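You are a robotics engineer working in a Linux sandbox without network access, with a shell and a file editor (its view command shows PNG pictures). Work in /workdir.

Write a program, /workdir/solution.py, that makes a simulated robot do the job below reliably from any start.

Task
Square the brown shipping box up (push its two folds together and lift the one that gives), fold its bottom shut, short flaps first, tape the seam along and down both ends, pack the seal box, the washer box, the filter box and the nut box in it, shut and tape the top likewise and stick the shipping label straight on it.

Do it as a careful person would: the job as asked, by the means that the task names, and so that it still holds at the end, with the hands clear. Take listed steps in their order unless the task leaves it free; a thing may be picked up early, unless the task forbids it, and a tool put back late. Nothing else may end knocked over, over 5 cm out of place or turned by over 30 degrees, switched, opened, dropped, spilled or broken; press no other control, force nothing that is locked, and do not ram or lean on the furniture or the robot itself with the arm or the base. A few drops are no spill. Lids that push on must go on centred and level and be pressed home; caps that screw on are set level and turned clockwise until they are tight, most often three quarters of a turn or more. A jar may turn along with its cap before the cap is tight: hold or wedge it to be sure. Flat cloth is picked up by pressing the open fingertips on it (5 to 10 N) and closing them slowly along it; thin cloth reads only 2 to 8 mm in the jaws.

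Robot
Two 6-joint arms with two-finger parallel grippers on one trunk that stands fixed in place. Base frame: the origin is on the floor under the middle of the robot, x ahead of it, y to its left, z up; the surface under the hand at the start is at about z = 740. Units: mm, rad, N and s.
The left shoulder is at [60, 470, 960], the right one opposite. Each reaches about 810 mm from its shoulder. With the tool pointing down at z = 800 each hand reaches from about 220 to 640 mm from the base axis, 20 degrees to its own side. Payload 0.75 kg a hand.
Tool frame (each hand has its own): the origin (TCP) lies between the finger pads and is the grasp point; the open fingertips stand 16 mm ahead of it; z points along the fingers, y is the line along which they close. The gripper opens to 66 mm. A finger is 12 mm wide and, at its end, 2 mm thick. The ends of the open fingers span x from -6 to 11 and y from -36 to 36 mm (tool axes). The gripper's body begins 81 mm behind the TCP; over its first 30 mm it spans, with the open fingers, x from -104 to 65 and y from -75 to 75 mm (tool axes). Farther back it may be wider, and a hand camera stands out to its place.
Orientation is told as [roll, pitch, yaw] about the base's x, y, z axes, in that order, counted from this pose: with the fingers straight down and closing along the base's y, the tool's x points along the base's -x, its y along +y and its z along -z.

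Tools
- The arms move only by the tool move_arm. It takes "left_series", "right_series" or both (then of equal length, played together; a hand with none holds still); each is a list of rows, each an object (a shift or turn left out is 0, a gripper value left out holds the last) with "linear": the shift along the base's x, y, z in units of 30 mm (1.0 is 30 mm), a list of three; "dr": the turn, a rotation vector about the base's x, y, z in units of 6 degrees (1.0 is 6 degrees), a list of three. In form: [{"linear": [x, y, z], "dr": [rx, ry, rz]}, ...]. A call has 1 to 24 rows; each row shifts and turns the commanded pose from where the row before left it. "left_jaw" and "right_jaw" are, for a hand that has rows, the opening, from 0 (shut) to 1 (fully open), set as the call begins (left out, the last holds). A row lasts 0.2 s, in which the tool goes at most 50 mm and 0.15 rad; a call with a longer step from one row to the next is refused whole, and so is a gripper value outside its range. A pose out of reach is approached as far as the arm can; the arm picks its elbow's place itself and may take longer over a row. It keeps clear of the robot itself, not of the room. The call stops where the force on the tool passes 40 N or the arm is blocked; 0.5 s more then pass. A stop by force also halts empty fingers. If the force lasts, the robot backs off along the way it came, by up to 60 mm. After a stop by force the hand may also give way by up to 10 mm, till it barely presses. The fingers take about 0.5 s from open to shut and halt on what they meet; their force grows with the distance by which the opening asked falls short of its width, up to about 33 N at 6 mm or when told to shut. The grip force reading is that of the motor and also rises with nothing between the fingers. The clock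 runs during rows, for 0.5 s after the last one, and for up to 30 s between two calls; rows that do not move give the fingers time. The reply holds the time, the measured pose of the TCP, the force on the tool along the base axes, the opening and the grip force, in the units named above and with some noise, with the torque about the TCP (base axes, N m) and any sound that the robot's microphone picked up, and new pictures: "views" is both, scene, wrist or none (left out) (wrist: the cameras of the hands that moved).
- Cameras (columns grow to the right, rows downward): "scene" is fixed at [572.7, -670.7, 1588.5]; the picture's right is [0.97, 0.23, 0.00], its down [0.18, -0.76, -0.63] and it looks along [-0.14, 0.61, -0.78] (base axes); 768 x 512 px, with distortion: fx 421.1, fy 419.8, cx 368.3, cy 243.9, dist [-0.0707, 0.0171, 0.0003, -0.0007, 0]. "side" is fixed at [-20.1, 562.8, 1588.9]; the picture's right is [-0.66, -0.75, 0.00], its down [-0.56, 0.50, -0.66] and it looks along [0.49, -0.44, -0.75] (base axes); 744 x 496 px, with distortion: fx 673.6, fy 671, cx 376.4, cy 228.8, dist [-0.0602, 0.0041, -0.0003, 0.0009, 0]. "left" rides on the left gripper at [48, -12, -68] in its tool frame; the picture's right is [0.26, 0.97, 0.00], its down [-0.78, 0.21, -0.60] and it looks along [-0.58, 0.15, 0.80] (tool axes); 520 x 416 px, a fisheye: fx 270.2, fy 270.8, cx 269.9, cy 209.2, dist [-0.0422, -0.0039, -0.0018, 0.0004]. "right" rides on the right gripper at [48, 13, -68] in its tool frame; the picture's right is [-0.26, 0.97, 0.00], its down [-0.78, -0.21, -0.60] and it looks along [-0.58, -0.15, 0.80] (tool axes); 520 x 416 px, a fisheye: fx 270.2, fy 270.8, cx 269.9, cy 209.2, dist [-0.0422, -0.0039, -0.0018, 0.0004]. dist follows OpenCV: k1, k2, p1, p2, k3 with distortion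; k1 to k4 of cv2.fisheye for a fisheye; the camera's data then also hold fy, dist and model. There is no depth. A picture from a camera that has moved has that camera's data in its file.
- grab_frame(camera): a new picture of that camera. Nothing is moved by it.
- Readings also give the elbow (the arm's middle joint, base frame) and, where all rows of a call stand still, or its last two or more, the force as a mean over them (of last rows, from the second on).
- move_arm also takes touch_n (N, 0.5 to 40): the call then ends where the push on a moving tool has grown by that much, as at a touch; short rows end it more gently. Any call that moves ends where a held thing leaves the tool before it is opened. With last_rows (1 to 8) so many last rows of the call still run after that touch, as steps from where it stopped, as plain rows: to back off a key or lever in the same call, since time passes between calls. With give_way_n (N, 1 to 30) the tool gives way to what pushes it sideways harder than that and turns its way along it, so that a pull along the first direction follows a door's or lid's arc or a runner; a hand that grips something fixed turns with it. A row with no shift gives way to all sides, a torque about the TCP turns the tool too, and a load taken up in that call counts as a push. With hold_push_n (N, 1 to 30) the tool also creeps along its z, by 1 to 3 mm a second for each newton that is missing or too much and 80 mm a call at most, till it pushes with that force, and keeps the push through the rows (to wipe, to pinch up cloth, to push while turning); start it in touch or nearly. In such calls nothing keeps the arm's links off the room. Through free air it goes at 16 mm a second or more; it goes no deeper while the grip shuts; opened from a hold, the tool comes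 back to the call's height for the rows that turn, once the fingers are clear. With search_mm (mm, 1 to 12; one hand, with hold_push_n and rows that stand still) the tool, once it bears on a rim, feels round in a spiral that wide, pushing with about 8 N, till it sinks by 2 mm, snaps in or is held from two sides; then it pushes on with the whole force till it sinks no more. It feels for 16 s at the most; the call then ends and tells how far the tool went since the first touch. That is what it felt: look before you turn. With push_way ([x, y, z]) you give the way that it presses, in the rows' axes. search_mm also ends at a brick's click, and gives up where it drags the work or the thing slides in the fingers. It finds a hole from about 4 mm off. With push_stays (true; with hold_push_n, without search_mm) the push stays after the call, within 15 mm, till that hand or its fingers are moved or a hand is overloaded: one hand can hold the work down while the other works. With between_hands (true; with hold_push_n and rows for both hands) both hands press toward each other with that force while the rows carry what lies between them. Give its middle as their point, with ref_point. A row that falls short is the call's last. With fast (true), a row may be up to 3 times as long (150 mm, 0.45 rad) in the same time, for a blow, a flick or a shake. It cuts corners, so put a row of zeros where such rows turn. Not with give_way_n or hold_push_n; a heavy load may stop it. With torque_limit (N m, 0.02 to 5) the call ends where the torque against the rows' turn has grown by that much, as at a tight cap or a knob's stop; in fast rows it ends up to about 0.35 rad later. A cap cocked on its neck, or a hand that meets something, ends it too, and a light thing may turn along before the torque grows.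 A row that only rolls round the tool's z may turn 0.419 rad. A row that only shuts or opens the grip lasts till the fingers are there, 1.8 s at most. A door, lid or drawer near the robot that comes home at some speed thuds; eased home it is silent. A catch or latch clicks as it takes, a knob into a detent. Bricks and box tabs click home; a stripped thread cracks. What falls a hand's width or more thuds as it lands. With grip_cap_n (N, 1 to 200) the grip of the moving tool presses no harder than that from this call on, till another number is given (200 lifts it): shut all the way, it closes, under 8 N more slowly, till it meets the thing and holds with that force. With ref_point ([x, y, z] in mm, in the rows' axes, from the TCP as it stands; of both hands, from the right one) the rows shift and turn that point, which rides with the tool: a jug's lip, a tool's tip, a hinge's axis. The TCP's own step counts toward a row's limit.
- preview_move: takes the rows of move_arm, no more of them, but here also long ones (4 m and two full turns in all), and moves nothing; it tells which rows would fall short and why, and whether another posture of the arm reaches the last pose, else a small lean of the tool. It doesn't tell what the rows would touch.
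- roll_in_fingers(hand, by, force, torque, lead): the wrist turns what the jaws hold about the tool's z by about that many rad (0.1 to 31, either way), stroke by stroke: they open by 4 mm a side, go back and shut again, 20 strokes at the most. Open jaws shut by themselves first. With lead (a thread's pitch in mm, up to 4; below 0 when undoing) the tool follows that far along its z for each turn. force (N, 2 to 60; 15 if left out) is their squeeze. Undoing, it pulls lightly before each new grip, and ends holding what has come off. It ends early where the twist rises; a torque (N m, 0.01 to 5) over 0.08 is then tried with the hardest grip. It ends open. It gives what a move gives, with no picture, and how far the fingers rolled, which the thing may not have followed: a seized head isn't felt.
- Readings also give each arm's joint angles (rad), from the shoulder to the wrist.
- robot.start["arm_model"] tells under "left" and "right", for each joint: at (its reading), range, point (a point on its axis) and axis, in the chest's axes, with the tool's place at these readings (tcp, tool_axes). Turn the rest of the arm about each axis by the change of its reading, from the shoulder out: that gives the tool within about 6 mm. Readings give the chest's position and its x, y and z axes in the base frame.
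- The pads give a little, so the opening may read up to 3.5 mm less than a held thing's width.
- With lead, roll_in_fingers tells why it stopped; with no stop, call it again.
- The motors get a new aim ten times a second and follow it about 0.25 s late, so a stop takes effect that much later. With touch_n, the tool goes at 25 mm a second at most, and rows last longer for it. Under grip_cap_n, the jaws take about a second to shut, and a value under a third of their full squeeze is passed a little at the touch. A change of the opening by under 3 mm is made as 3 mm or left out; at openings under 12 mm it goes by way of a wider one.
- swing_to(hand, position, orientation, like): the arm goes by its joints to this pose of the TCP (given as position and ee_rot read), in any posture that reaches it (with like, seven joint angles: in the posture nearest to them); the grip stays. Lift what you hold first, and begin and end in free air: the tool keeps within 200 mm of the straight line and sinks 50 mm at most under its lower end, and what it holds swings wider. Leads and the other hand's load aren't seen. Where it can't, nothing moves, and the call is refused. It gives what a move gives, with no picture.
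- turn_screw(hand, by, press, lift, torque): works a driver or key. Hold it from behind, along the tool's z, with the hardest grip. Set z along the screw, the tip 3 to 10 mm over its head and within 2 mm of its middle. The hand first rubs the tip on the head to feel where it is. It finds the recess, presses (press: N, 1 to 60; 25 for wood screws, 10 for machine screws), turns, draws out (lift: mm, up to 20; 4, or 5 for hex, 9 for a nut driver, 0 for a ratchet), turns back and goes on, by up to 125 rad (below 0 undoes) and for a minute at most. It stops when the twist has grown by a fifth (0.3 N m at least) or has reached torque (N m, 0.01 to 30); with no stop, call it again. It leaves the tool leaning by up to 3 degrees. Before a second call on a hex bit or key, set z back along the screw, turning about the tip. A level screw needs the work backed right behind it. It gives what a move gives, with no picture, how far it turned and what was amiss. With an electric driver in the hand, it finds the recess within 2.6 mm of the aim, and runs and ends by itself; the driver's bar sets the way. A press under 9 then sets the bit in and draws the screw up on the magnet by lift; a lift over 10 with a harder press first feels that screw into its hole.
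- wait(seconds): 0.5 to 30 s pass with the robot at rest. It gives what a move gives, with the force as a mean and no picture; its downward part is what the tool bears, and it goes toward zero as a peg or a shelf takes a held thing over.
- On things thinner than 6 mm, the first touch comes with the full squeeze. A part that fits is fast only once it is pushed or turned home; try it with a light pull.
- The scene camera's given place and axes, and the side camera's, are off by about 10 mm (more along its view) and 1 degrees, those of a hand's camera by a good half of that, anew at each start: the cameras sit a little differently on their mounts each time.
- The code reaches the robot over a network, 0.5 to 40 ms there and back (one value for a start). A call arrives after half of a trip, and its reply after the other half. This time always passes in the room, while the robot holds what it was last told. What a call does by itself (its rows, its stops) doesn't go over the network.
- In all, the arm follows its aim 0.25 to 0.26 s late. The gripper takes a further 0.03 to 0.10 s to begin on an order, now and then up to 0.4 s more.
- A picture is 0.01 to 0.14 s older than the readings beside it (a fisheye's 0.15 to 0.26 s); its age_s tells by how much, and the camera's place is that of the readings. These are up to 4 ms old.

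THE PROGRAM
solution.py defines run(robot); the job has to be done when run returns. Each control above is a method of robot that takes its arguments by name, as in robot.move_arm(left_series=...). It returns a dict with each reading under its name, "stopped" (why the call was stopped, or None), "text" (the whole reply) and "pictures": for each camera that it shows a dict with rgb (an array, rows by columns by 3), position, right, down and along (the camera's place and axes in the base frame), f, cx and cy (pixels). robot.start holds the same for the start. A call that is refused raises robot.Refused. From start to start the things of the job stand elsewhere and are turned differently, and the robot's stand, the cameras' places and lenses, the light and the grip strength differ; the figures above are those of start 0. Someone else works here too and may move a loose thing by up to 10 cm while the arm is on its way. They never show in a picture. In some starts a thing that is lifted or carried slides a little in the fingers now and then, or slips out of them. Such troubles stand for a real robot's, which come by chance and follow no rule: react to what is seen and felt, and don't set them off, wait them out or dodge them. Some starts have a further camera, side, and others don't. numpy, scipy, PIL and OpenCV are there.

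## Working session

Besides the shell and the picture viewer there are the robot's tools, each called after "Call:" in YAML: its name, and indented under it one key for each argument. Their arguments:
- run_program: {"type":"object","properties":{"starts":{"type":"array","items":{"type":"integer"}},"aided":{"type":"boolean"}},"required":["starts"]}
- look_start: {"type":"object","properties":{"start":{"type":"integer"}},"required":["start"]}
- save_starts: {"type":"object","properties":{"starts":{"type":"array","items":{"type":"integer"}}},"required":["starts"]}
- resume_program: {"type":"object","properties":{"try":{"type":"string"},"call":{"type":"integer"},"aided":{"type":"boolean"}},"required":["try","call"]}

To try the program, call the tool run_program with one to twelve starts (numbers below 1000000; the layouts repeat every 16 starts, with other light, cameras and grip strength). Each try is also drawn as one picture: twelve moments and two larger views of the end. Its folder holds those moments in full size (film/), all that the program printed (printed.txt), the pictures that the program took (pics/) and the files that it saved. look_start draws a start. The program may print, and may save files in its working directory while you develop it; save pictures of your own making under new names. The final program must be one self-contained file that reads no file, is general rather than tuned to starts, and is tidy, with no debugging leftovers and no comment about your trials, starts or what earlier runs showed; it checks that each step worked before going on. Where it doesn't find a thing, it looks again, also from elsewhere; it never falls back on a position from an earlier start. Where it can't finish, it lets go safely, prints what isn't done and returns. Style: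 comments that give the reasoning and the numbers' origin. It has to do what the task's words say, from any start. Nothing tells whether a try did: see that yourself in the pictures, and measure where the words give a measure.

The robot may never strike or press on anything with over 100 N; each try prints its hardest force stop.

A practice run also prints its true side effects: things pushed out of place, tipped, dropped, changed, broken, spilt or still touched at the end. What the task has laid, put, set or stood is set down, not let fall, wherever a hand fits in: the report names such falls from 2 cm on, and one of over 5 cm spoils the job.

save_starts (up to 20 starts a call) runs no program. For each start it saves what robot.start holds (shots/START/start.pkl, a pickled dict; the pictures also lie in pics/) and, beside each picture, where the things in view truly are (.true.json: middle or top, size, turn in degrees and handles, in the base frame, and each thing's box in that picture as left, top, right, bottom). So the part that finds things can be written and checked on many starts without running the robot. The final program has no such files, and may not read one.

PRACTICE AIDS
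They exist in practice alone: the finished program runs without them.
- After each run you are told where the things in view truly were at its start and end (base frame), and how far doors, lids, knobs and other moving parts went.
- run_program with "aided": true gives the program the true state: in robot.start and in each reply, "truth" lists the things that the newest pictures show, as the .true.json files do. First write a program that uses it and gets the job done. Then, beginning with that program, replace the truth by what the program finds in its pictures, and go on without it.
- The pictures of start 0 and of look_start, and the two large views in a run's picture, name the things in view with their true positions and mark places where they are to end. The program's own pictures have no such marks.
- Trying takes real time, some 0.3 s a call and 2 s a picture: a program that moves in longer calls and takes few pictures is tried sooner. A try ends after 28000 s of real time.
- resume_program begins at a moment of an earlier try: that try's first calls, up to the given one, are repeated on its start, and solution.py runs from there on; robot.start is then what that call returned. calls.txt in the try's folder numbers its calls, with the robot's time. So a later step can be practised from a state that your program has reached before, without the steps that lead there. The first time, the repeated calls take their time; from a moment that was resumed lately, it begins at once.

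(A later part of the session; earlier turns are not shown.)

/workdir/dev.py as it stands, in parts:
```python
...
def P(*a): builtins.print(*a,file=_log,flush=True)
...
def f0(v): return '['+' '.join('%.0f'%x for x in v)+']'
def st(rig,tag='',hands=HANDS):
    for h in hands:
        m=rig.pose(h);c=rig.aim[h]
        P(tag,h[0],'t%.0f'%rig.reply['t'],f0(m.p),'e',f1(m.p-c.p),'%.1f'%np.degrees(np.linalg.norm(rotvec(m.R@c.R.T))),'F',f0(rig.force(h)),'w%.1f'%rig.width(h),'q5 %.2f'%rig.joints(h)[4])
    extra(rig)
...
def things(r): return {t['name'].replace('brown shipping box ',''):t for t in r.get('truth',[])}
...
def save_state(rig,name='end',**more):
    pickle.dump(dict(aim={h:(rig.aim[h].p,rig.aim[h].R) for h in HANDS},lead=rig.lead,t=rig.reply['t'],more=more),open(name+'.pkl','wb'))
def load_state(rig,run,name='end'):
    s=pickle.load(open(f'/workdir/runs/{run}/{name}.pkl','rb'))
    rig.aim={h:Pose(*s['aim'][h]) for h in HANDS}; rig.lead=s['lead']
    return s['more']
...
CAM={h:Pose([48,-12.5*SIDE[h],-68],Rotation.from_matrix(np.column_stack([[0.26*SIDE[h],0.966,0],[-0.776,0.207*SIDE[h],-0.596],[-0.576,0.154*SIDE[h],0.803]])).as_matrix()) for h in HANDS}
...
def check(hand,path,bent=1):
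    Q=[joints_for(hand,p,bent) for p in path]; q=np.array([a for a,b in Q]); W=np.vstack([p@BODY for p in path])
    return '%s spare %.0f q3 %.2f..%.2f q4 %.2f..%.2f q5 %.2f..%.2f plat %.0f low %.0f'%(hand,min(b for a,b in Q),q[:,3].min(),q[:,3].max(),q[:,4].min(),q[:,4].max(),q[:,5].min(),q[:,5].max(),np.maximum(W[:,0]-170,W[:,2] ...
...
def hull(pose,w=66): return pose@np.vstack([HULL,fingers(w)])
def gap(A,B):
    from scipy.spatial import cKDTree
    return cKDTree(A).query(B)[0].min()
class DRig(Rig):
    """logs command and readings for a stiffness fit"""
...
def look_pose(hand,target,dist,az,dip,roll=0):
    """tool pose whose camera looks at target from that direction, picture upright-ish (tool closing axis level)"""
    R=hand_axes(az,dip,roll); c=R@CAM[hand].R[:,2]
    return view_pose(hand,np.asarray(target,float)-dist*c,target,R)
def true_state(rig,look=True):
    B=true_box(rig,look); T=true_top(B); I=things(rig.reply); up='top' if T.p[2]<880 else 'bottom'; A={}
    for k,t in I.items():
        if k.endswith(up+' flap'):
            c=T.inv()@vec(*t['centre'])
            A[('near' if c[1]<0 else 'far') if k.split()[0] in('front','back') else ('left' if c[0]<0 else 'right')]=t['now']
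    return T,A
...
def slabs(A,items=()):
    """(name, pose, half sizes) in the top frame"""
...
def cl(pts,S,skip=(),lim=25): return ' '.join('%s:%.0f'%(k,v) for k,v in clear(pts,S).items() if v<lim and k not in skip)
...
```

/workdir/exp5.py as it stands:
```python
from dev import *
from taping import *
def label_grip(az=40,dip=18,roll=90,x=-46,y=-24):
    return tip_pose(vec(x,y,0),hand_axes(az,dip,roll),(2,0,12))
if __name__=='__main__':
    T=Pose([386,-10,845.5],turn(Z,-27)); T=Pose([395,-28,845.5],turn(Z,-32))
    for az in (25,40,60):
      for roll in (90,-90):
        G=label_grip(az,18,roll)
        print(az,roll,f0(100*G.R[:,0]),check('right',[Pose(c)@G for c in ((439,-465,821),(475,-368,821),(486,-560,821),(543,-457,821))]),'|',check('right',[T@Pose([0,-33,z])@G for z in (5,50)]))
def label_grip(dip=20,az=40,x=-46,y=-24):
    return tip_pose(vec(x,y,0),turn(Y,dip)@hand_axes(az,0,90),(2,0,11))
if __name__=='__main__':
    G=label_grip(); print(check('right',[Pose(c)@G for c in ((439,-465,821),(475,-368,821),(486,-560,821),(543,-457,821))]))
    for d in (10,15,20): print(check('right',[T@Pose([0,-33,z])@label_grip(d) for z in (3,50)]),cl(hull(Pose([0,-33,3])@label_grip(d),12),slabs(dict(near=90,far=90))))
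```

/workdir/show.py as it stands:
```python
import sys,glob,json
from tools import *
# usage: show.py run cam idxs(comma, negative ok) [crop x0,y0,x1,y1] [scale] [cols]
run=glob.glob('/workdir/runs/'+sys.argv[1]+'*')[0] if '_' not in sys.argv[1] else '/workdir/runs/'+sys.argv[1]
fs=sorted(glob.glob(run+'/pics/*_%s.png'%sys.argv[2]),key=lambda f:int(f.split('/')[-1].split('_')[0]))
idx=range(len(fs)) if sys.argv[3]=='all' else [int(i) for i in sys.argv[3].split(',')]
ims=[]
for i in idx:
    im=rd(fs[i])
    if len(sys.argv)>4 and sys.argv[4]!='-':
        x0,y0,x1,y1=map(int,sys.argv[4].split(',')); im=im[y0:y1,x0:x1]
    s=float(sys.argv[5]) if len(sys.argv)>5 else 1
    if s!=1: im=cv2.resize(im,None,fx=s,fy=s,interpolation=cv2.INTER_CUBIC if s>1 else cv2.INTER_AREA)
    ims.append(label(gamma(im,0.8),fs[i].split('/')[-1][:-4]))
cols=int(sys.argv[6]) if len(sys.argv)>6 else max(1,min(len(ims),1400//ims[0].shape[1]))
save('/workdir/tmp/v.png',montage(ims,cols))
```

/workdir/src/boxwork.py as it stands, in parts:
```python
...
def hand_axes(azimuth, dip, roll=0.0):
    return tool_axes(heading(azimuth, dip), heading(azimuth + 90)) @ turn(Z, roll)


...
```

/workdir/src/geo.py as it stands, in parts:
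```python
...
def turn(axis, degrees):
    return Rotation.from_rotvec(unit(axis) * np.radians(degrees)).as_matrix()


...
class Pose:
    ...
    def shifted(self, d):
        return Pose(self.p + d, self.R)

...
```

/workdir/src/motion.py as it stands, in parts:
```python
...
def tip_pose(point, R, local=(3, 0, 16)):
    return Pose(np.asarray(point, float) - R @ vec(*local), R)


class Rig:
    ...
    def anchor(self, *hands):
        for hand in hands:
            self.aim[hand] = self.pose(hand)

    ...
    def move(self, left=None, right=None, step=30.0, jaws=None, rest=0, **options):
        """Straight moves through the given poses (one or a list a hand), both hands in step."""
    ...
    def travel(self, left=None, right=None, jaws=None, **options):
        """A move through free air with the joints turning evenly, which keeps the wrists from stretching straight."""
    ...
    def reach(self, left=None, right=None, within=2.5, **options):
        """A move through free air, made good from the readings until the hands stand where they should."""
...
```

Call:
resume_program:
  try: "061_start4"
  call: 571
  aided: true

```text
start 4: the program ran to its end; ended at 874 s after 45 calls; force stops 0; side effects: ct label is still touched; ct carton front top is still touched; picture: runs/063_start4/film.png
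truly, at the start (base frame, mm): brown shipping box middle [410.0, 50.0, 742.0], turned -90.0 degrees; seal box middle [631.0, 421.0, 764.0], turned 150.0 degrees; brown shipping box inside top [365.0, 50.0, 818.0], turned -90.0 degrees; washer box middle [579.0, 336.0, 766.0], turned 145.0 degrees; filter box middle [521.0, 489.0, 763.0], turned 147.0 degrees; nut box middle [468.0, 405.0, 765.0], turned 151.0 degrees; shipping label middle [450.0, -450.0, 821.0], turned -90.0 degrees; brown shipping box back bottom flap middle [321.0, -100.0, 751.0], turned to 0.0 degrees (shut 90.0, open 0.0); brown shipping box back wall middle [410.0, -100.0, 751.0], turned to 178.0 degrees (shut 90.0, open 0.0); brown shipping box front bottom flap middle [321.0, 50.0, 742.0], turned to 0.0 degrees (shut 90.0, open 0.0); brown shipping box left bottom flap middle [325.0, 85.0, 748.0], turned to 0.0 degrees (shut 90.0, open 0.0); brown shipping box back top flap middle [499.0, -100.0, 751.0], turned to 0.0 degrees (shut 90.0, open 0.0); brown shipping box left wall middle [410.0, 85.0, 748.0], turned to 2.0 degrees (shut 90.0, open 0.0); brown shipping box front top flap middle [499.0, 50.0, 742.0], turned to 0.0 degrees (shut 90.0, open 0.0); brown shipping box left top flap middle [495.0, 85.0, 748.0], turned to 0.0 degrees (shut 90.0, open 0.0); red tape gun middle [410.0, -315.0, 775.0], turned 0.0 degrees
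truly, at the end (base frame, mm): brown shipping box middle [350.0, -74.0, 792.0], turned 152.0 degrees; shipping label middle [369.0, -39.0, 854.0], turned -118.0 degrees; brown shipping box front top flap middle [368.0, -40.0, 843.0], turned to 90.3 degrees (shut 90.0, open 0.0); brown shipping box right top flap middle [321.0, 28.0, 839.0], turned to 90.0 degrees (shut 90.0, open 0.0); brown shipping box right wall middle [288.0, 46.0, 792.0], turned to 90.6 degrees (shut 90.0, open 0.0); brown shipping box back top flap middle [405.0, 27.0, 843.0], turned to 90.3 degrees (shut 90.0, open 0.0); brown shipping box right bottom flap middle [321.0, 28.0, 745.0], turned to 89.7 degrees (shut 90.0, open 0.0); brown shipping box left top flap middle [452.0, -40.0, 838.0], turned to 92.4 degrees (shut 90.0, open 0.0); brown shipping box back wall middle [423.0, 61.0, 793.0], turned to 89.4 degrees (shut 90.0, open 0.0); brown shipping box left wall middle [486.0, -58.0, 793.0], turned to 90.6 degrees (shut 90.0, open 0.0); red tape gun middle [422.0, -306.0, 775.0], turned 4.0 degrees; tape gun board middle [415.0, -385.0, 743.0], turned -90.0 degrees; shipping box leaflet middle [701.0, -40.0, 873.0], turned -90.0 degrees
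truly, parts that move: brown shipping box back bottom flap turns from 90 (shut) to 0 (open) degrees: 0 at the start, 0 to 0 on the way, 0 at the end; brown shipping box back wall turns from 90 (shut) to 0 (open) degrees: 178 at the start, 89.4 to 178 on the way, 89.4 at the end; brown shipping box front bottom flap turns from 90 (shut) to 0 (open) degrees: 0 at the start, 0 to 0 on the way, 0 at the end; brown shipping box left bottom flap turns from 90 (shut) to 0 (open) degrees: 0 at the start, 0 to 0 on the way, 0 at the end; brown shipping box back top flap turns from 90 (shut) to 0 (open) degrees: 0 at the start, 0 to 90.4 on the way, 90.3 at the end; brown shipping box left wall turns from 90 (shut) to 0 (open) degrees: 2 at the start, 2 to 90.6 on the way, 90.6 at the end; brown shipping box front top flap turns from 90 (shut) to 0 (open) degrees: 0 at the start, 0 to 90.3 on the way, 90.3 at the end; brown shipping box left top flap turns from 90 (shut) to 0 (open) degrees: 0 at the start, 0 to 92.4 on the way, 92.4 at the end
```

```bash
cd /workdir; ./last; ./states; ./py show.py 063 left all - 0.9 3
```

```text
== 063_start4  (616 calls)
   box [386 -10 792] az -27.2 H [0, 0, 1.0] sh 91 bt=90 ft=90 lt=92 rt=90
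shut r t843 [399 -481 832] e [1.5 -0.3 8.3] 1.5 F [-5 0 6] w0.3 q5 1.31
     ('[259 -361 -18]', -90.0, 0, [821.0, 833.0])
up r t847 [377 -483 955] e [-0.5 0.0 1.7] 0.4 F [4 -2 -4] w0.2 q5 1.26
     ('[235 -378 80]', -90.0, 34, [895.0, 956.0])
over r t861 [318 -48 907] e [0.0 0.4 0.3] 0.1 F [-1 -4 -1] w0.2 q5 1.17
     ('[2 -35 38]', -117.0, 29, [858.0, 908.0])
42 r t863 [319 -49 890] e [0.1 0.3 0.0] 0.1 F [-2 -6 4] w0.2 q5 1.19
     ('[5 -35 23]', -118.0, 27, [844.0, 891.0])
22 r t866 [312 -46 870] e [-0.1 0.2 0.0] 0.1 F [-0 -6 4] w0.2 q5 1.21
     ('[1 -36 12]', -118.0, 14, [844.0, 871.0])
   STOP right hand out of reach, approached as far as the arm can: row 1 (row 1: the arm would meet the robot's body; short by 8.0 mm and 0.017 rad)
6 r t869 [310 -42 860] e [0.2 0.4 0.0] 0.1 F [-4 -10 19] w0.1 q5 1.23
     ('[-2 -33 8]', -118.0, 8, [844.0, 861.0])
   STOP right hand out of reach, approached as far as the arm can: row 1 (row 1: the arm can't take that pose from this posture; short by 0.0 mm and 0.07 rad)
open r t872 [312 -42 867] e [0.0 0.0 0.1] 0.0 F [-1 -5 6] w13.2 q5 1.24
     ('[-2 -33 8]', -118.0, 10, [844.0, 861.0])
   STOP right hand out of reach, approached as far as the arm can: row 1 (row 1: the arm would meet the robot's body; short by 6.0 mm and 0.0 rad)
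out r t874 [311 -43 867] e [0.0 0.0 0.1] 0.1 F [2 -3 16] w11.7 q5 1.27
     ('[-2 -33 9]', -118.0, 9, [845.0, 863.0])
063_start4 over@595 down@608 laid@616
```

View /workdir/tmp/v.png

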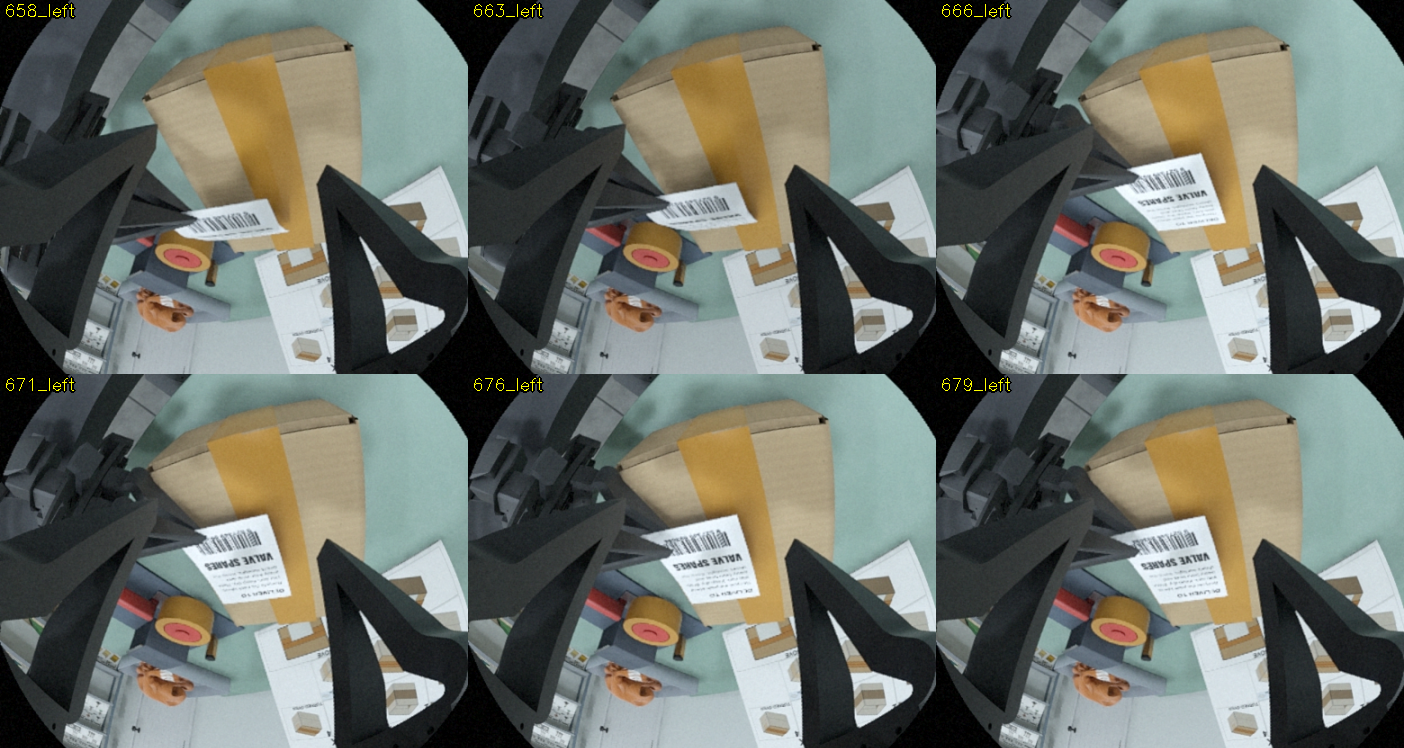

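```bash
cd /workdir; cat > tmp/a.py <<'E'
from exp5 import *
T=Pose([395,-28,845.5],turn(Z,-32))
for az in (55,65):
  for d in (12,20):
    G=label_grip(d,az,-46,-26); p=T@Pose([0,-33,9])@G
    print(az,d,check('right',[Pose(c)@G@Pose([0,0,-b]) for b in (0,45) for c in ((439,-465,821),(475,-368,821),(486,-560,821),(543,-457,821))]),'|',check('right',[p,p.shifted(T.R@vec(0,-30,3))]),cl(hull(T.inv()@p,0),slabs(dict(near=90,far=90))))
for az,dip,roll in ((-60,80,0),(-90,80,180),(-60,85,180),(0,75,-90),(-50,70,-90),(-50,70,180)):
    p=look_pose('left',T@vec(0,-30,20),220,az,dip,roll); print(az,dip,roll,check('left',[p]),f0(T.inv()@(p@CAM['left'].p)),f0(T.inv()@p.p))
E
./py tmp/a.py
```

```text
55 12 right spare 187 q3 1.21..1.79 q4 1.43..1.62 q5 -1.32..-0.94 plat 34 low 755 | right spare 258 q3 -2.13..-2.12 q4 1.24..1.29 q5 -1.71..-1.65 plat 8 low 788 leftW:24 nearW:2 near:2
55 20 right spare 189 q3 1.17..1.76 q4 1.34..1.57 q5 -1.14..-0.78 plat 37 low 762 | right spare 262 q3 -2.13..-2.12 q4 1.14..1.19 q5 -1.62..-1.57 plat 6 low 796 nearW:2 near:2
65 12 right spare 146 q3 1.12..1.59 q4 1.48..1.75 q5 -1.20..-0.85 plat 74 low 752 | right spare 282 q3 -2.41..-2.40 q4 1.27..1.33 q5 -1.56..-1.52 plat 5 low 785 nearW:1 near:1
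65 20 right spare 147 q3 1.09..1.57 q4 1.42..1.72 q5 -1.03..-0.70 plat 75 low 757 | right spare 285 q3 -2.42..-2.41 q4 1.19..1.25 q5 -1.45..-1.41 plat 12 low 791 nearW:1 near:1
-60 80 0 left spare 86 q3 -0.00..-0.00 q4 1.24..1.24 q5 0.01..0.01 plat 179 low 1012 [-153 13 172] [-95 -4 113]
-90 80 180 left spare -76 q3 0.09..0.09 q4 1.75..1.75 q5 2.61..2.61 plat 225 low 1058 [79 -92 216] [49 -68 141]
-60 85 180 left spare -95 q3 0.00..0.00 q4 1.80..1.80 q5 3.09..3.09 plat 227 low 1050 [114 -52 207] [71 -43 135]
0 75 -90 left spare -82 q3 -0.24..-0.24 q4 1.77..1.77 q5 2.67..2.67 plat 200 low 1033 [56 -144 199] [35 -101 131]
-50 70 -90 left spare 22 q3 -0.11..-0.11 q4 1.32..1.32 q5 1.90..1.90 plat 192 low 1025 [-66 -142 198] [-40 -100 129]
-50 70 180 left spare -14 q3 -0.04..-0.04 q4 1.59..1.59 q5 -3.03..-3.03 plat 216 low 1049 [66 -16 229] [42 -21 149]
```

```bash
cd /workdir; cat > tmp/a.py <<'E'
from exp5 import *
T=Pose([386,-10,845.5],turn(Z,-27))
for az in (45,55,65):
  for d in (20,28):
    G=label_grip(d,az,-46,-26); p=T@Pose([0,-33,19])@G
    print(az,d,check('right',[p]),'|',check('right',[p.shifted(T.R@vec(0,-28,8))])[-18:],cl(hull(T.inv()@p,10),slabs(dict(near=90,far=90))))
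for az,dip in ((-40,65),(-30,62),(-60,62)):
  p=T@tip_pose(vec(38,-33,0),hand_axes(az+30,dip),TIP); print(check('left',[p]),gap(hull(p,50),hull(T@Pose([0,-33,19])@label_grip(20,55,-46,-26),0)))
E
./py tmp/a.py
cat > solution.py <<'E'
import sys
sys.path.insert(0,'/workdir')
from exp5 import *
def run(robot):
    rig=DRig(robot); load_state(rig,'061_start4','taped'); rig.anchor(*HANDS)
    T,A=true_state(rig); Lb=Pose([450,-450,821]); G=label_grip(22,55,-46,-26)
    def see(tag,cams=('scene','side')):
        for c in cams: robot.grab_frame(camera=c)
        rig.reply=robot.wait(seconds=0.5); t=things(rig.reply).get('shipping label'); st(rig,tag,['right']); P('    ',t and (f0(T.inv()@vec(*t['centre'])),t['yaw'],t['tilt'],t['foot_top_z']))
    p=(Lb@G).shifted(4*Z); back=p@Pose([0,0,-45])
    rig.move(right=rig.aim['right'].shifted(60*Z))
    rig.travel(right=back.shifted(90*Z),left=look_pose('left',T@vec(0,-30,0),200,-70,90),jaws={'right':30})
    rig.reach(right=back)
    rig.reach(right=p,step=10); see('at',())
    rig.move(jaws={'right':0},rest=4); see('shut',())
    rig.move(right=[p.shifted(vec(0,0,45)),p.shifted(vec(-20,0,130))],step=12); see('up',('scene',))
    at=lambda x,z:T@Pose([x,-33,z])@G
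    rig.travel(right=at(14,105)); rig.reach(right=at(14,70)); see('over',('left','scene','side'))
    save_state(rig,'over',T=(T.p,T.R))
    rig.reach(right=at(13,50),step=6); see('50',('left',))
    rig.reach(right=at(2,20),step=6); see('20',('left',))
    save_state(rig,'down',T=(T.p,T.R))
    rig.move(jaws={'right':12},rest=3); see('open',('left',))
    rig.move(right=at(2,20).shifted(T.R@vec(-5,-30,5)),step=6); see('out',('left',))
    rig.move(right=at(2,20).shifted(T.R@vec(0,-90,60)),step=12); see('out',('left','scene','side'))
    save_state(rig,'laid',T=(T.p,T.R))
E
```

```text
45 20 right spare 240 q3 -1.92..-1.92 q4 1.10..1.10 q5 -1.81..-1.81 plat 13 low 811 | .77 plat 2 low 819 leftW:22 nearW:9 near:9
45 28 right spare 244 q3 -1.90..-1.90 q4 0.98..0.98 q5 -1.77..-1.77 plat 10 low 822 | .73 plat 6 low 830 nearW:10 near:9
55 20 right spare 268 q3 -2.22..-2.22 q4 1.10..1.10 q5 -1.62..-1.62 plat 17 low 806 | .58 plat 4 low 814 nearW:7 near:8
55 28 right spare 271 q3 -2.22..-2.22 q4 0.99..0.99 q5 -1.53..-1.53 plat 13 low 815 | .50 plat 8 low 823 nearW:8 near:8
65 20 right spare 289 q3 -2.53..-2.53 q4 1.15..1.15 q5 -1.44..-1.44 plat 20 low 801 | 41 plat 12 low 809 nearW:6 near:6
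65 28 right spare 291 q3 -2.55..-2.55 q4 1.07..1.07 q5 -1.32..-1.32 plat 20 low 807 | .30 plat 7 low 815 nearW:7 near:7
left spare 54 q3 -0.21..-0.21 q4 0.90..0.90 q5 0.50..0.50 plat 135 low 893 27.317774409948584
left spare 55 q3 -0.35..-0.35 q4 0.90..0.90 q5 0.78..0.78 plat 128 low 888 13.481721381535197
left spare 70 q3 0.00..0.00 q4 0.73..0.73 q5 -0.01..-0.01 plat 132 low 888 32.078980863711486
```

Call:
resume_program:
  try: "061_start4"
  call: 571
  aided: true

```text
start 4: the program ran to its end; ended at 875 s after 41 calls; force stops 0; side effects: none; picture: runs/064_start4/film.png
truly, at the start (base frame, mm): brown shipping box middle [410.0, 50.0, 742.0], turned -90.0 degrees; seal box middle [631.0, 421.0, 764.0], turned 150.0 degrees; brown shipping box inside top [365.0, 50.0, 818.0], turned -90.0 degrees; washer box middle [579.0, 336.0, 766.0], turned 145.0 degrees; filter box middle [521.0, 489.0, 763.0], turned 147.0 degrees; nut box middle [468.0, 405.0, 765.0], turned 151.0 degrees; shipping label middle [450.0, -450.0, 821.0], turned -90.0 degrees; brown shipping box back bottom flap middle [321.0, -100.0, 751.0], turned to 0.0 degrees (shut 90.0, open 0.0); brown shipping box back wall middle [410.0, -100.0, 751.0], turned to 178.0 degrees (shut 90.0, open 0.0); brown shipping box front bottom flap middle [321.0, 50.0, 742.0], turned to 0.0 degrees (shut 90.0, open 0.0); brown shipping box left bottom flap middle [325.0, 85.0, 748.0], turned to 0.0 degrees (shut 90.0, open 0.0); brown shipping box back top flap middle [499.0, -100.0, 751.0], turned to 0.0 degrees (shut 90.0, open 0.0); brown shipping box left wall middle [410.0, 85.0, 748.0], turned to 2.0 degrees (shut 90.0, open 0.0); brown shipping box front top flap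 middle [499.0, 50.0, 742.0], turned to 0.0 degrees (shut 90.0, open 0.0); brown shipping box left top flap middle [495.0, 85.0, 748.0], turned to 0.0 degrees (shut 90.0, open 0.0); red tape gun middle [410.0, -315.0, 775.0], turned 0.0 degrees
truly, at the end (base frame, mm): brown shipping box middle [349.0, -78.0, 792.0], turned 153.0 degrees; shipping label middle [370.0, -41.0, 846.0], turned -120.0 degrees; brown shipping box right top flap middle [320.0, 23.0, 839.0], turned to 90.0 degrees (shut 90.0, open 0.0); brown shipping box back top flap middle [404.0, 24.0, 843.0], turned to 90.3 degrees (shut 90.0, open 0.0); brown shipping box front top flap middle [367.0, -44.0, 843.0], turned to 90.3 degrees (shut 90.0, open 0.0); brown shipping box right wall middle [286.0, 42.0, 792.0], turned to 90.6 degrees (shut 90.0, open 0.0); brown shipping box left top flap middle [451.0, -44.0, 838.0], turned to 92.4 degrees (shut 90.0, open 0.0); brown shipping box back wall middle [421.0, 58.0, 792.0], turned to 89.4 degrees (shut 90.0, open 0.0); brown shipping box left wall middle [485.0, -61.0, 792.0], turned to 90.6 degrees (shut 90.0, open 0.0); red tape gun middle [422.0, -306.0, 775.0], turned 4.0 degrees; tape gun board middle [415.0, -385.0, 743.0], turned -90.0 degrees; shipping box leaflet middle [701.0, -40.0, 873.0], turned -90.0 degrees; label feeder middle [476.0, -450.0, 783.0], turned -90.0 degrees
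truly, parts that move: brown shipping box back bottom flap turns from 90 (shut) to 0 (open) degrees: 0 at the start, 0 to 0 on the way, 0 at the end; brown shipping box back wall turns from 90 (shut) to 0 (open) degrees: 178 at the start, 89.4 to 178 on the way, 89.4 at the end; brown shipping box front bottom flap turns from 90 (shut) to 0 (open) degrees: 0 at the start, 0 to 0 on the way, 0 at the end; brown shipping box left bottom flap turns from 90 (shut) to 0 (open) degrees: 0 at the start, 0 to 0 on the way, 0 at the end; brown shipping box back top flap turns from 90 (shut) to 0 (open) degrees: 0 at the start, 0 to 90.4 on the way, 90.3 at the end; brown shipping box left wall turns from 90 (shut) to 0 (open) degrees: 2 at the start, 2 to 90.6 on the way, 90.6 at the end; brown shipping box front top flap turns from 90 (shut) to 0 (open) degrees: 0 at the start, 0 to 90.3 on the way, 90.3 at the end; brown shipping box left top flap turns from 90 (shut) to 0 (open) degrees: 0 at the start, 0 to 92.4 on the way, 92.4 at the end
```

```bash
cd /workdir; ./last; ./states; ./py show.py 064 left all - 0.9 3
```

```text
== 064_start4  (612 calls)
   box [386 -10 792] az -27.2 H [0, 0, 1.0] sh 91 bt=90 ft=90 lt=92 rt=90
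at r t841 [401 -487 828] e [0.1 -0.1 0.1] 0.1 F [-2 4 4] w29.7 q5 1.38
     ('[259 -362 -24]', -90.0, 0, [820.0, 822.0])
shut r t844 [402 -488 832] e [1.3 -0.8 4.3] 1.3 F [-1 3 8] w0.0 q5 1.41
     ('[259 -361 -18]', -90.0, 0, [821.0, 833.0])
up r t848 [380 -486 957] e [0.8 0.6 -0.0] 0.4 F [4 -3 -4] w0.0 q5 1.47
     ('[233 -378 78]', -87.0, 37, [888.0, 958.0])
over r t861 [323 -54 916] e [0.2 0.8 0.5] 0.2 F [-2 -7 3] w0.0 q5 0.98
     ('[7 -37 37]', -116.0, 36, [847.0, 916.0])
50 r t864 [321 -53 897] e [0.0 0.2 0.1] 0.0 F [-1 -6 4] w0.0 q5 1.02
     ('[9 -35 25]', -118.0, 27, [844.0, 897.0])
20 r t866 [310 -48 867] e [0.0 0.1 0.0] 0.1 F [0 -5 4] w0.0 q5 1.08
     ('[2 -35 11]', -120.0, 9, [844.0, 867.0])
open r t869 [310 -47 867] e [0.1 1.0 -0.2] 0.6 F [-0 -6 3] w12.0 q5 1.08
     ('[1 -36 8]', -120.0, 7, [844.0, 861.0])
out r t872 [292 -76 872] e [-0.6 -2.5 0.4] 0.3 F [2 6 -6] w12.0 q5 1.12
     ('[0 -35 1]', -120.0, 2, [844.0, 847.0])
out r t875 [271 -132 928] e [1.0 -2.3 1.8] 0.5 F [2 6 -5] w12.0 q5 1.09
     ('[0 -35 1]', -120.0, 2, [844.0, 847.0])
064_start4 over@595 down@601 laid@612
```

View /workdir/tmp/v.png

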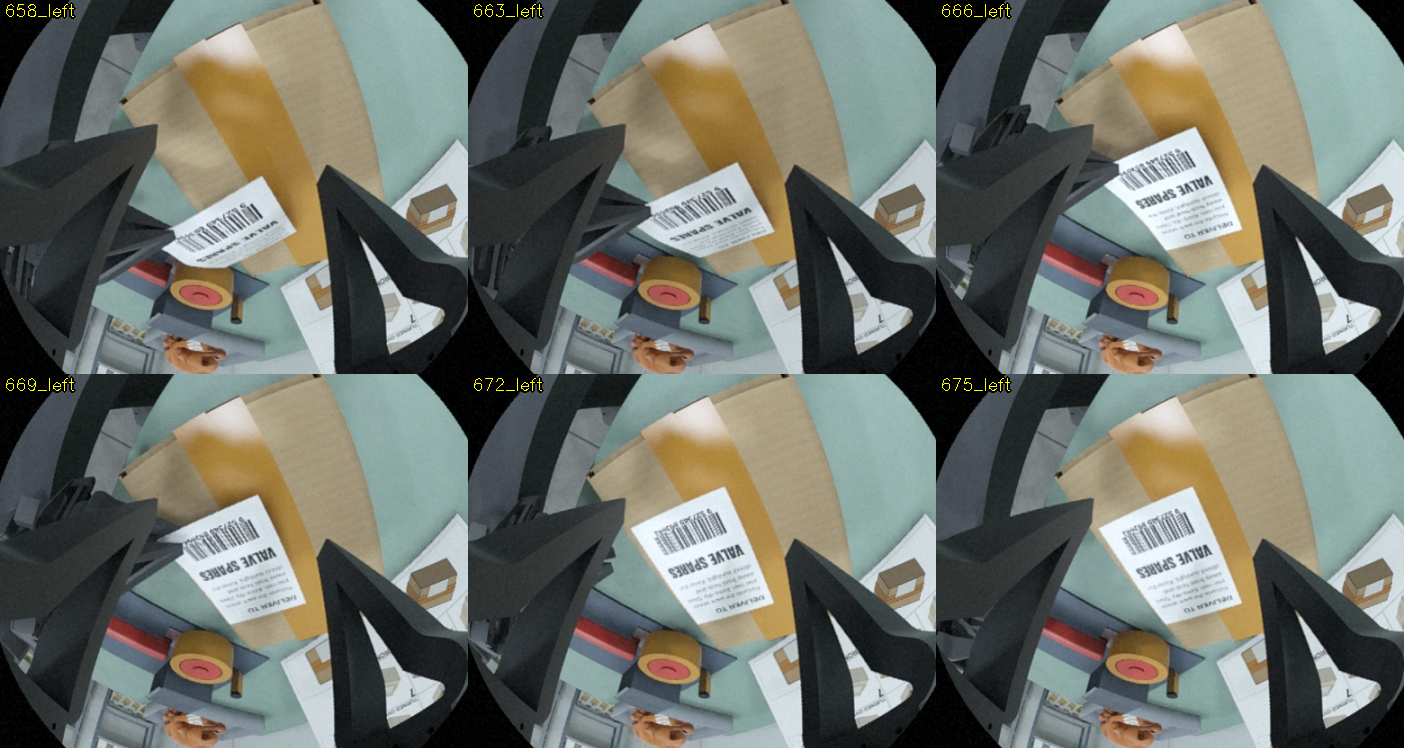

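```bash
cd /workdir && ls && wc -l src/*.py dev.py tools.py exp*.py && cat src/geo.py
```

```text
__pycache__
dev.py
exp1.py
exp2.py
exp3.py
exp4.py
exp5.py
last
pics
py
runs
shots
show.py
show4.py
solution.py
src
stack.py
start0
states
tmp
tools.py
   33 src/boxwork.py
  128 src/closing.py
  154 src/geo.py
  183 src/motion.py
   53 src/packing.py
   57 src/taping.py
  150 dev.py
   35 tools.py
   39 exp1.py
   61 exp2.py
   68 exp3.py
   80 exp4.py
   15 exp5.py
 1056 total
import numpy as np
import cv2
from scipy.spatial.transform import Rotation

X, Y, Z = np.eye(3)
TOOL_DOWN = np.diag([-1.0, 1.0, -1.0])


def vec(*values):
    return np.array(values, float)


def unit(v):
    v = np.asarray(v, float)
    return v / np.linalg.norm(v)


def turn(axis, degrees):
    return Rotation.from_rotvec(unit(axis) * np.radians(degrees)).as_matrix()


def rotvec(R):
    return Rotation.from_matrix(R).as_rotvec()


def from_rotvec(v):
    return Rotation.from_rotvec(v).as_matrix()


def tool_axes(z, y):
    """Tool orientation whose fingers point along z and close as nearly along y as they can."""
    z = unit(z)
    y = unit(np.asarray(y, float) - z * (np.asarray(y, float) @ z))
    return np.column_stack([np.cross(y, z), y, z])


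def heading(azimuth, dip=0.0):
    """Unit vector at an azimuth from x and a dip below the horizontal, in degrees."""
    a, d = np.radians(azimuth), np.radians(dip)
    return vec(np.cos(a) * np.cos(d), np.sin(a) * np.cos(d), -np.sin(d))


class Pose:
    def __init__(self, p=(0, 0, 0), R=None):
        self.p = np.array(p, float)
        self.R = np.eye(3) if R is None else np.array(R, float)

    def __matmul__(self, other):
        if isinstance(other, Pose):
            return Pose(self.R @ other.p + self.p, self.R @ other.R)
        return np.asarray(other, float) @ self.R.T + self.p

    def inv(self):
        return Pose(-self.R.T @ self.p, self.R.T)

    def shifted(self, d):
        return Pose(self.p + d, self.R)

    def turned(self, R, about):
        return Pose(about + R @ (self.p - about), R @ self.R)

    def towards(self, other, s):
        return Pose(self.p + s * (other.p - self.p), from_rotvec(s * rotvec(other.R @ self.R.T)) @ self.R)


class Camera:
    def __init__(self, pic):
        self.rgb = pic.get('rgb')
        R = np.column_stack([pic['right'], pic['down'], pic['along']]).astype(float)
        self.pose = Pose(pic['position'], Rotation.from_matrix(R).as_matrix())
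        self.f = vec(pic['f'], pic.get('fy', pic['f']))
        self.c = vec(pic['cx'], pic['cy'])
        self.k = np.array(pic.get('dist', [0] * 5), float)
        self.fisheye = pic.get('model') == 'fisheye'

    def project(self, points, pose=None):
        pose = pose or self.pose
        q = (np.asarray(points, float) - pose.p) @ pose.R
        k = self.k
        if self.fisheye:
            r = np.hypot(q[..., 0], q[..., 1]) + 1e-9
            t = np.minimum(np.arctan2(r, q[..., 2]), 1.6)
            t2 = t * t
            d = q[..., :2] * (t * (1 + t2 * (k[0] + t2 * (k[1] + t2 * (k[2] + t2 * k[3])))) / r)[..., None]
        else:
            n = np.clip(q[..., :2] / np.maximum(q[..., 2:], 1e-3), -1.6, 1.6)
            x, y = n[..., 0], n[..., 1]
            r2 = x * x + y * y
            g = 1 + r2 * (k[0] + r2 * (k[1] + r2 * k[4]))
            d = np.stack([x * g + 2 * k[2] * x * y + k[3] * (r2 + 2 * x * x),
                          y * g + k[2] * (r2 + 2 * y * y) + 2 * k[3] * x * y], -1)
        return d * self.f + self.c

    def rays(self, pixels, pose=None):
        px = np.asarray(pixels, float).reshape(-1, 1, 2)
        K = np.array([[self.f[0], 0, self.c[0]], [0, self.f[1], self.c[1]], [0, 0, 1]])
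        n = (cv2.fisheye.undistortPoints(px, K, self.k[:4]) if self.fisheye
             else cv2.undistortPoints(px, K, self.k)).reshape(-1, 2)
        d = np.column_stack([n, np.ones(len(n))]) @ (pose or self.pose).R.T
        return d / np.linalg.norm(d, axis=1, keepdims=True)

    def on_level(self, pixels, z):
        d = self.rays(pixels)
        return self.pose.p + d * ((z - self.pose.p[2]) / d[:, 2])[:, None]

    def resample(self, points):
        uv = self.project(points).astype(np.float32)
        return cv2.remap(self.rgb, uv[..., 0], uv[..., 1], cv2.INTER_LINEAR)


UPPER_ARM, ELBOW_KINK, FOREARM, HAND = 305.94, np.arctan2(60, 300), 300.0, 199.7
SHOULDER = {'left': vec(60, 470, 960), 'right': vec(60, -470, 960)}
SIDE = {'left': 1.0, 'right': -1.0}


def joints_for(hand, pose, bent=1):
    """The six joint angles of a pose (elbow up, wrist bent down for 1, up for -1), and the reach to spare."""
    w = pose.p - HAND * pose.R[:, 2] - SHOULDER[hand]
    az = np.arctan2(w[1], w[0])
    r, d = np.hypot(w[0], w[1]), np.linalg.norm(w)
    bend = np.arccos(np.clip((d * d - UPPER_ARM ** 2 - FOREARM ** 2) / (2 * UPPER_ARM * FOREARM), -1, 1))
    upper = np.arctan2(r, w[2]) - np.arctan2(FOREARM * np.sin(bend), UPPER_ARM + FOREARM * np.cos(bend))
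    M = (from_rotvec(Z * az) @ from_rotvec(Y * (upper + bend))).T @ pose.R
    s = -SIDE[hand]
    q = vec(s * az, upper - ELBOW_KINK, bend + ELBOW_KINK, s * np.arctan2(bent * M[1, 2], bent * M[0, 2]),
            bent * np.arccos(np.clip(M[2, 2], -1, 1)), s * np.arctan2(bent * M[2, 1], -bent * M[2, 0]))
    return q, UPPER_ARM + FOREARM - d


def wrap(a):
    return (a + np.pi) % (2 * np.pi) - np.pi


def forward(hand, q):
    """Tool pose of six joint angles, with the joints' axes and a point on each."""
    s = -SIDE[hand]
    R1 = from_rotvec(Z * s * q[0])
    elbow = SHOULDER[hand] + R1 @ from_rotvec(Y * (q[1] + ELBOW_KINK)) @ (Z * UPPER_ARM)
    R3 = R1 @ from_rotvec(Y * (q[1] + q[2]))
    wrist = elbow + R3[:, 2] * FOREARM
    R4 = R3 @ from_rotvec(Z * s * q[3])
    R = R4 @ from_rotvec(Y * q[4]) @ from_rotvec(Z * s * q[5])
    axes = np.array([Z * s, R1[:, 1], R1[:, 1], R3[:, 2] * s, R4[:, 1], R[:, 2] * s])
    points = np.array([SHOULDER[hand], SHOULDER[hand], elbow, wrist, wrist, wrist])
    return Pose(wrist + HAND * R[:, 2], R), axes, points


def jacobian(hand, q):
    """Columns: the TCP's shift (m) and turn (rad) for each joint."""
    pose, axes, points = forward(hand, q)
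    return np.vstack([np.cross(axes, pose.p - points).T / 1000, axes.T])


JOINT_LOW, JOINT_HIGH = vec(-3.05, -1.815, 0.035, -3.05, -1.83, -3.05), vec(3.05, 1.222, 3.107, 3.05, 2.2, 3.05)
```

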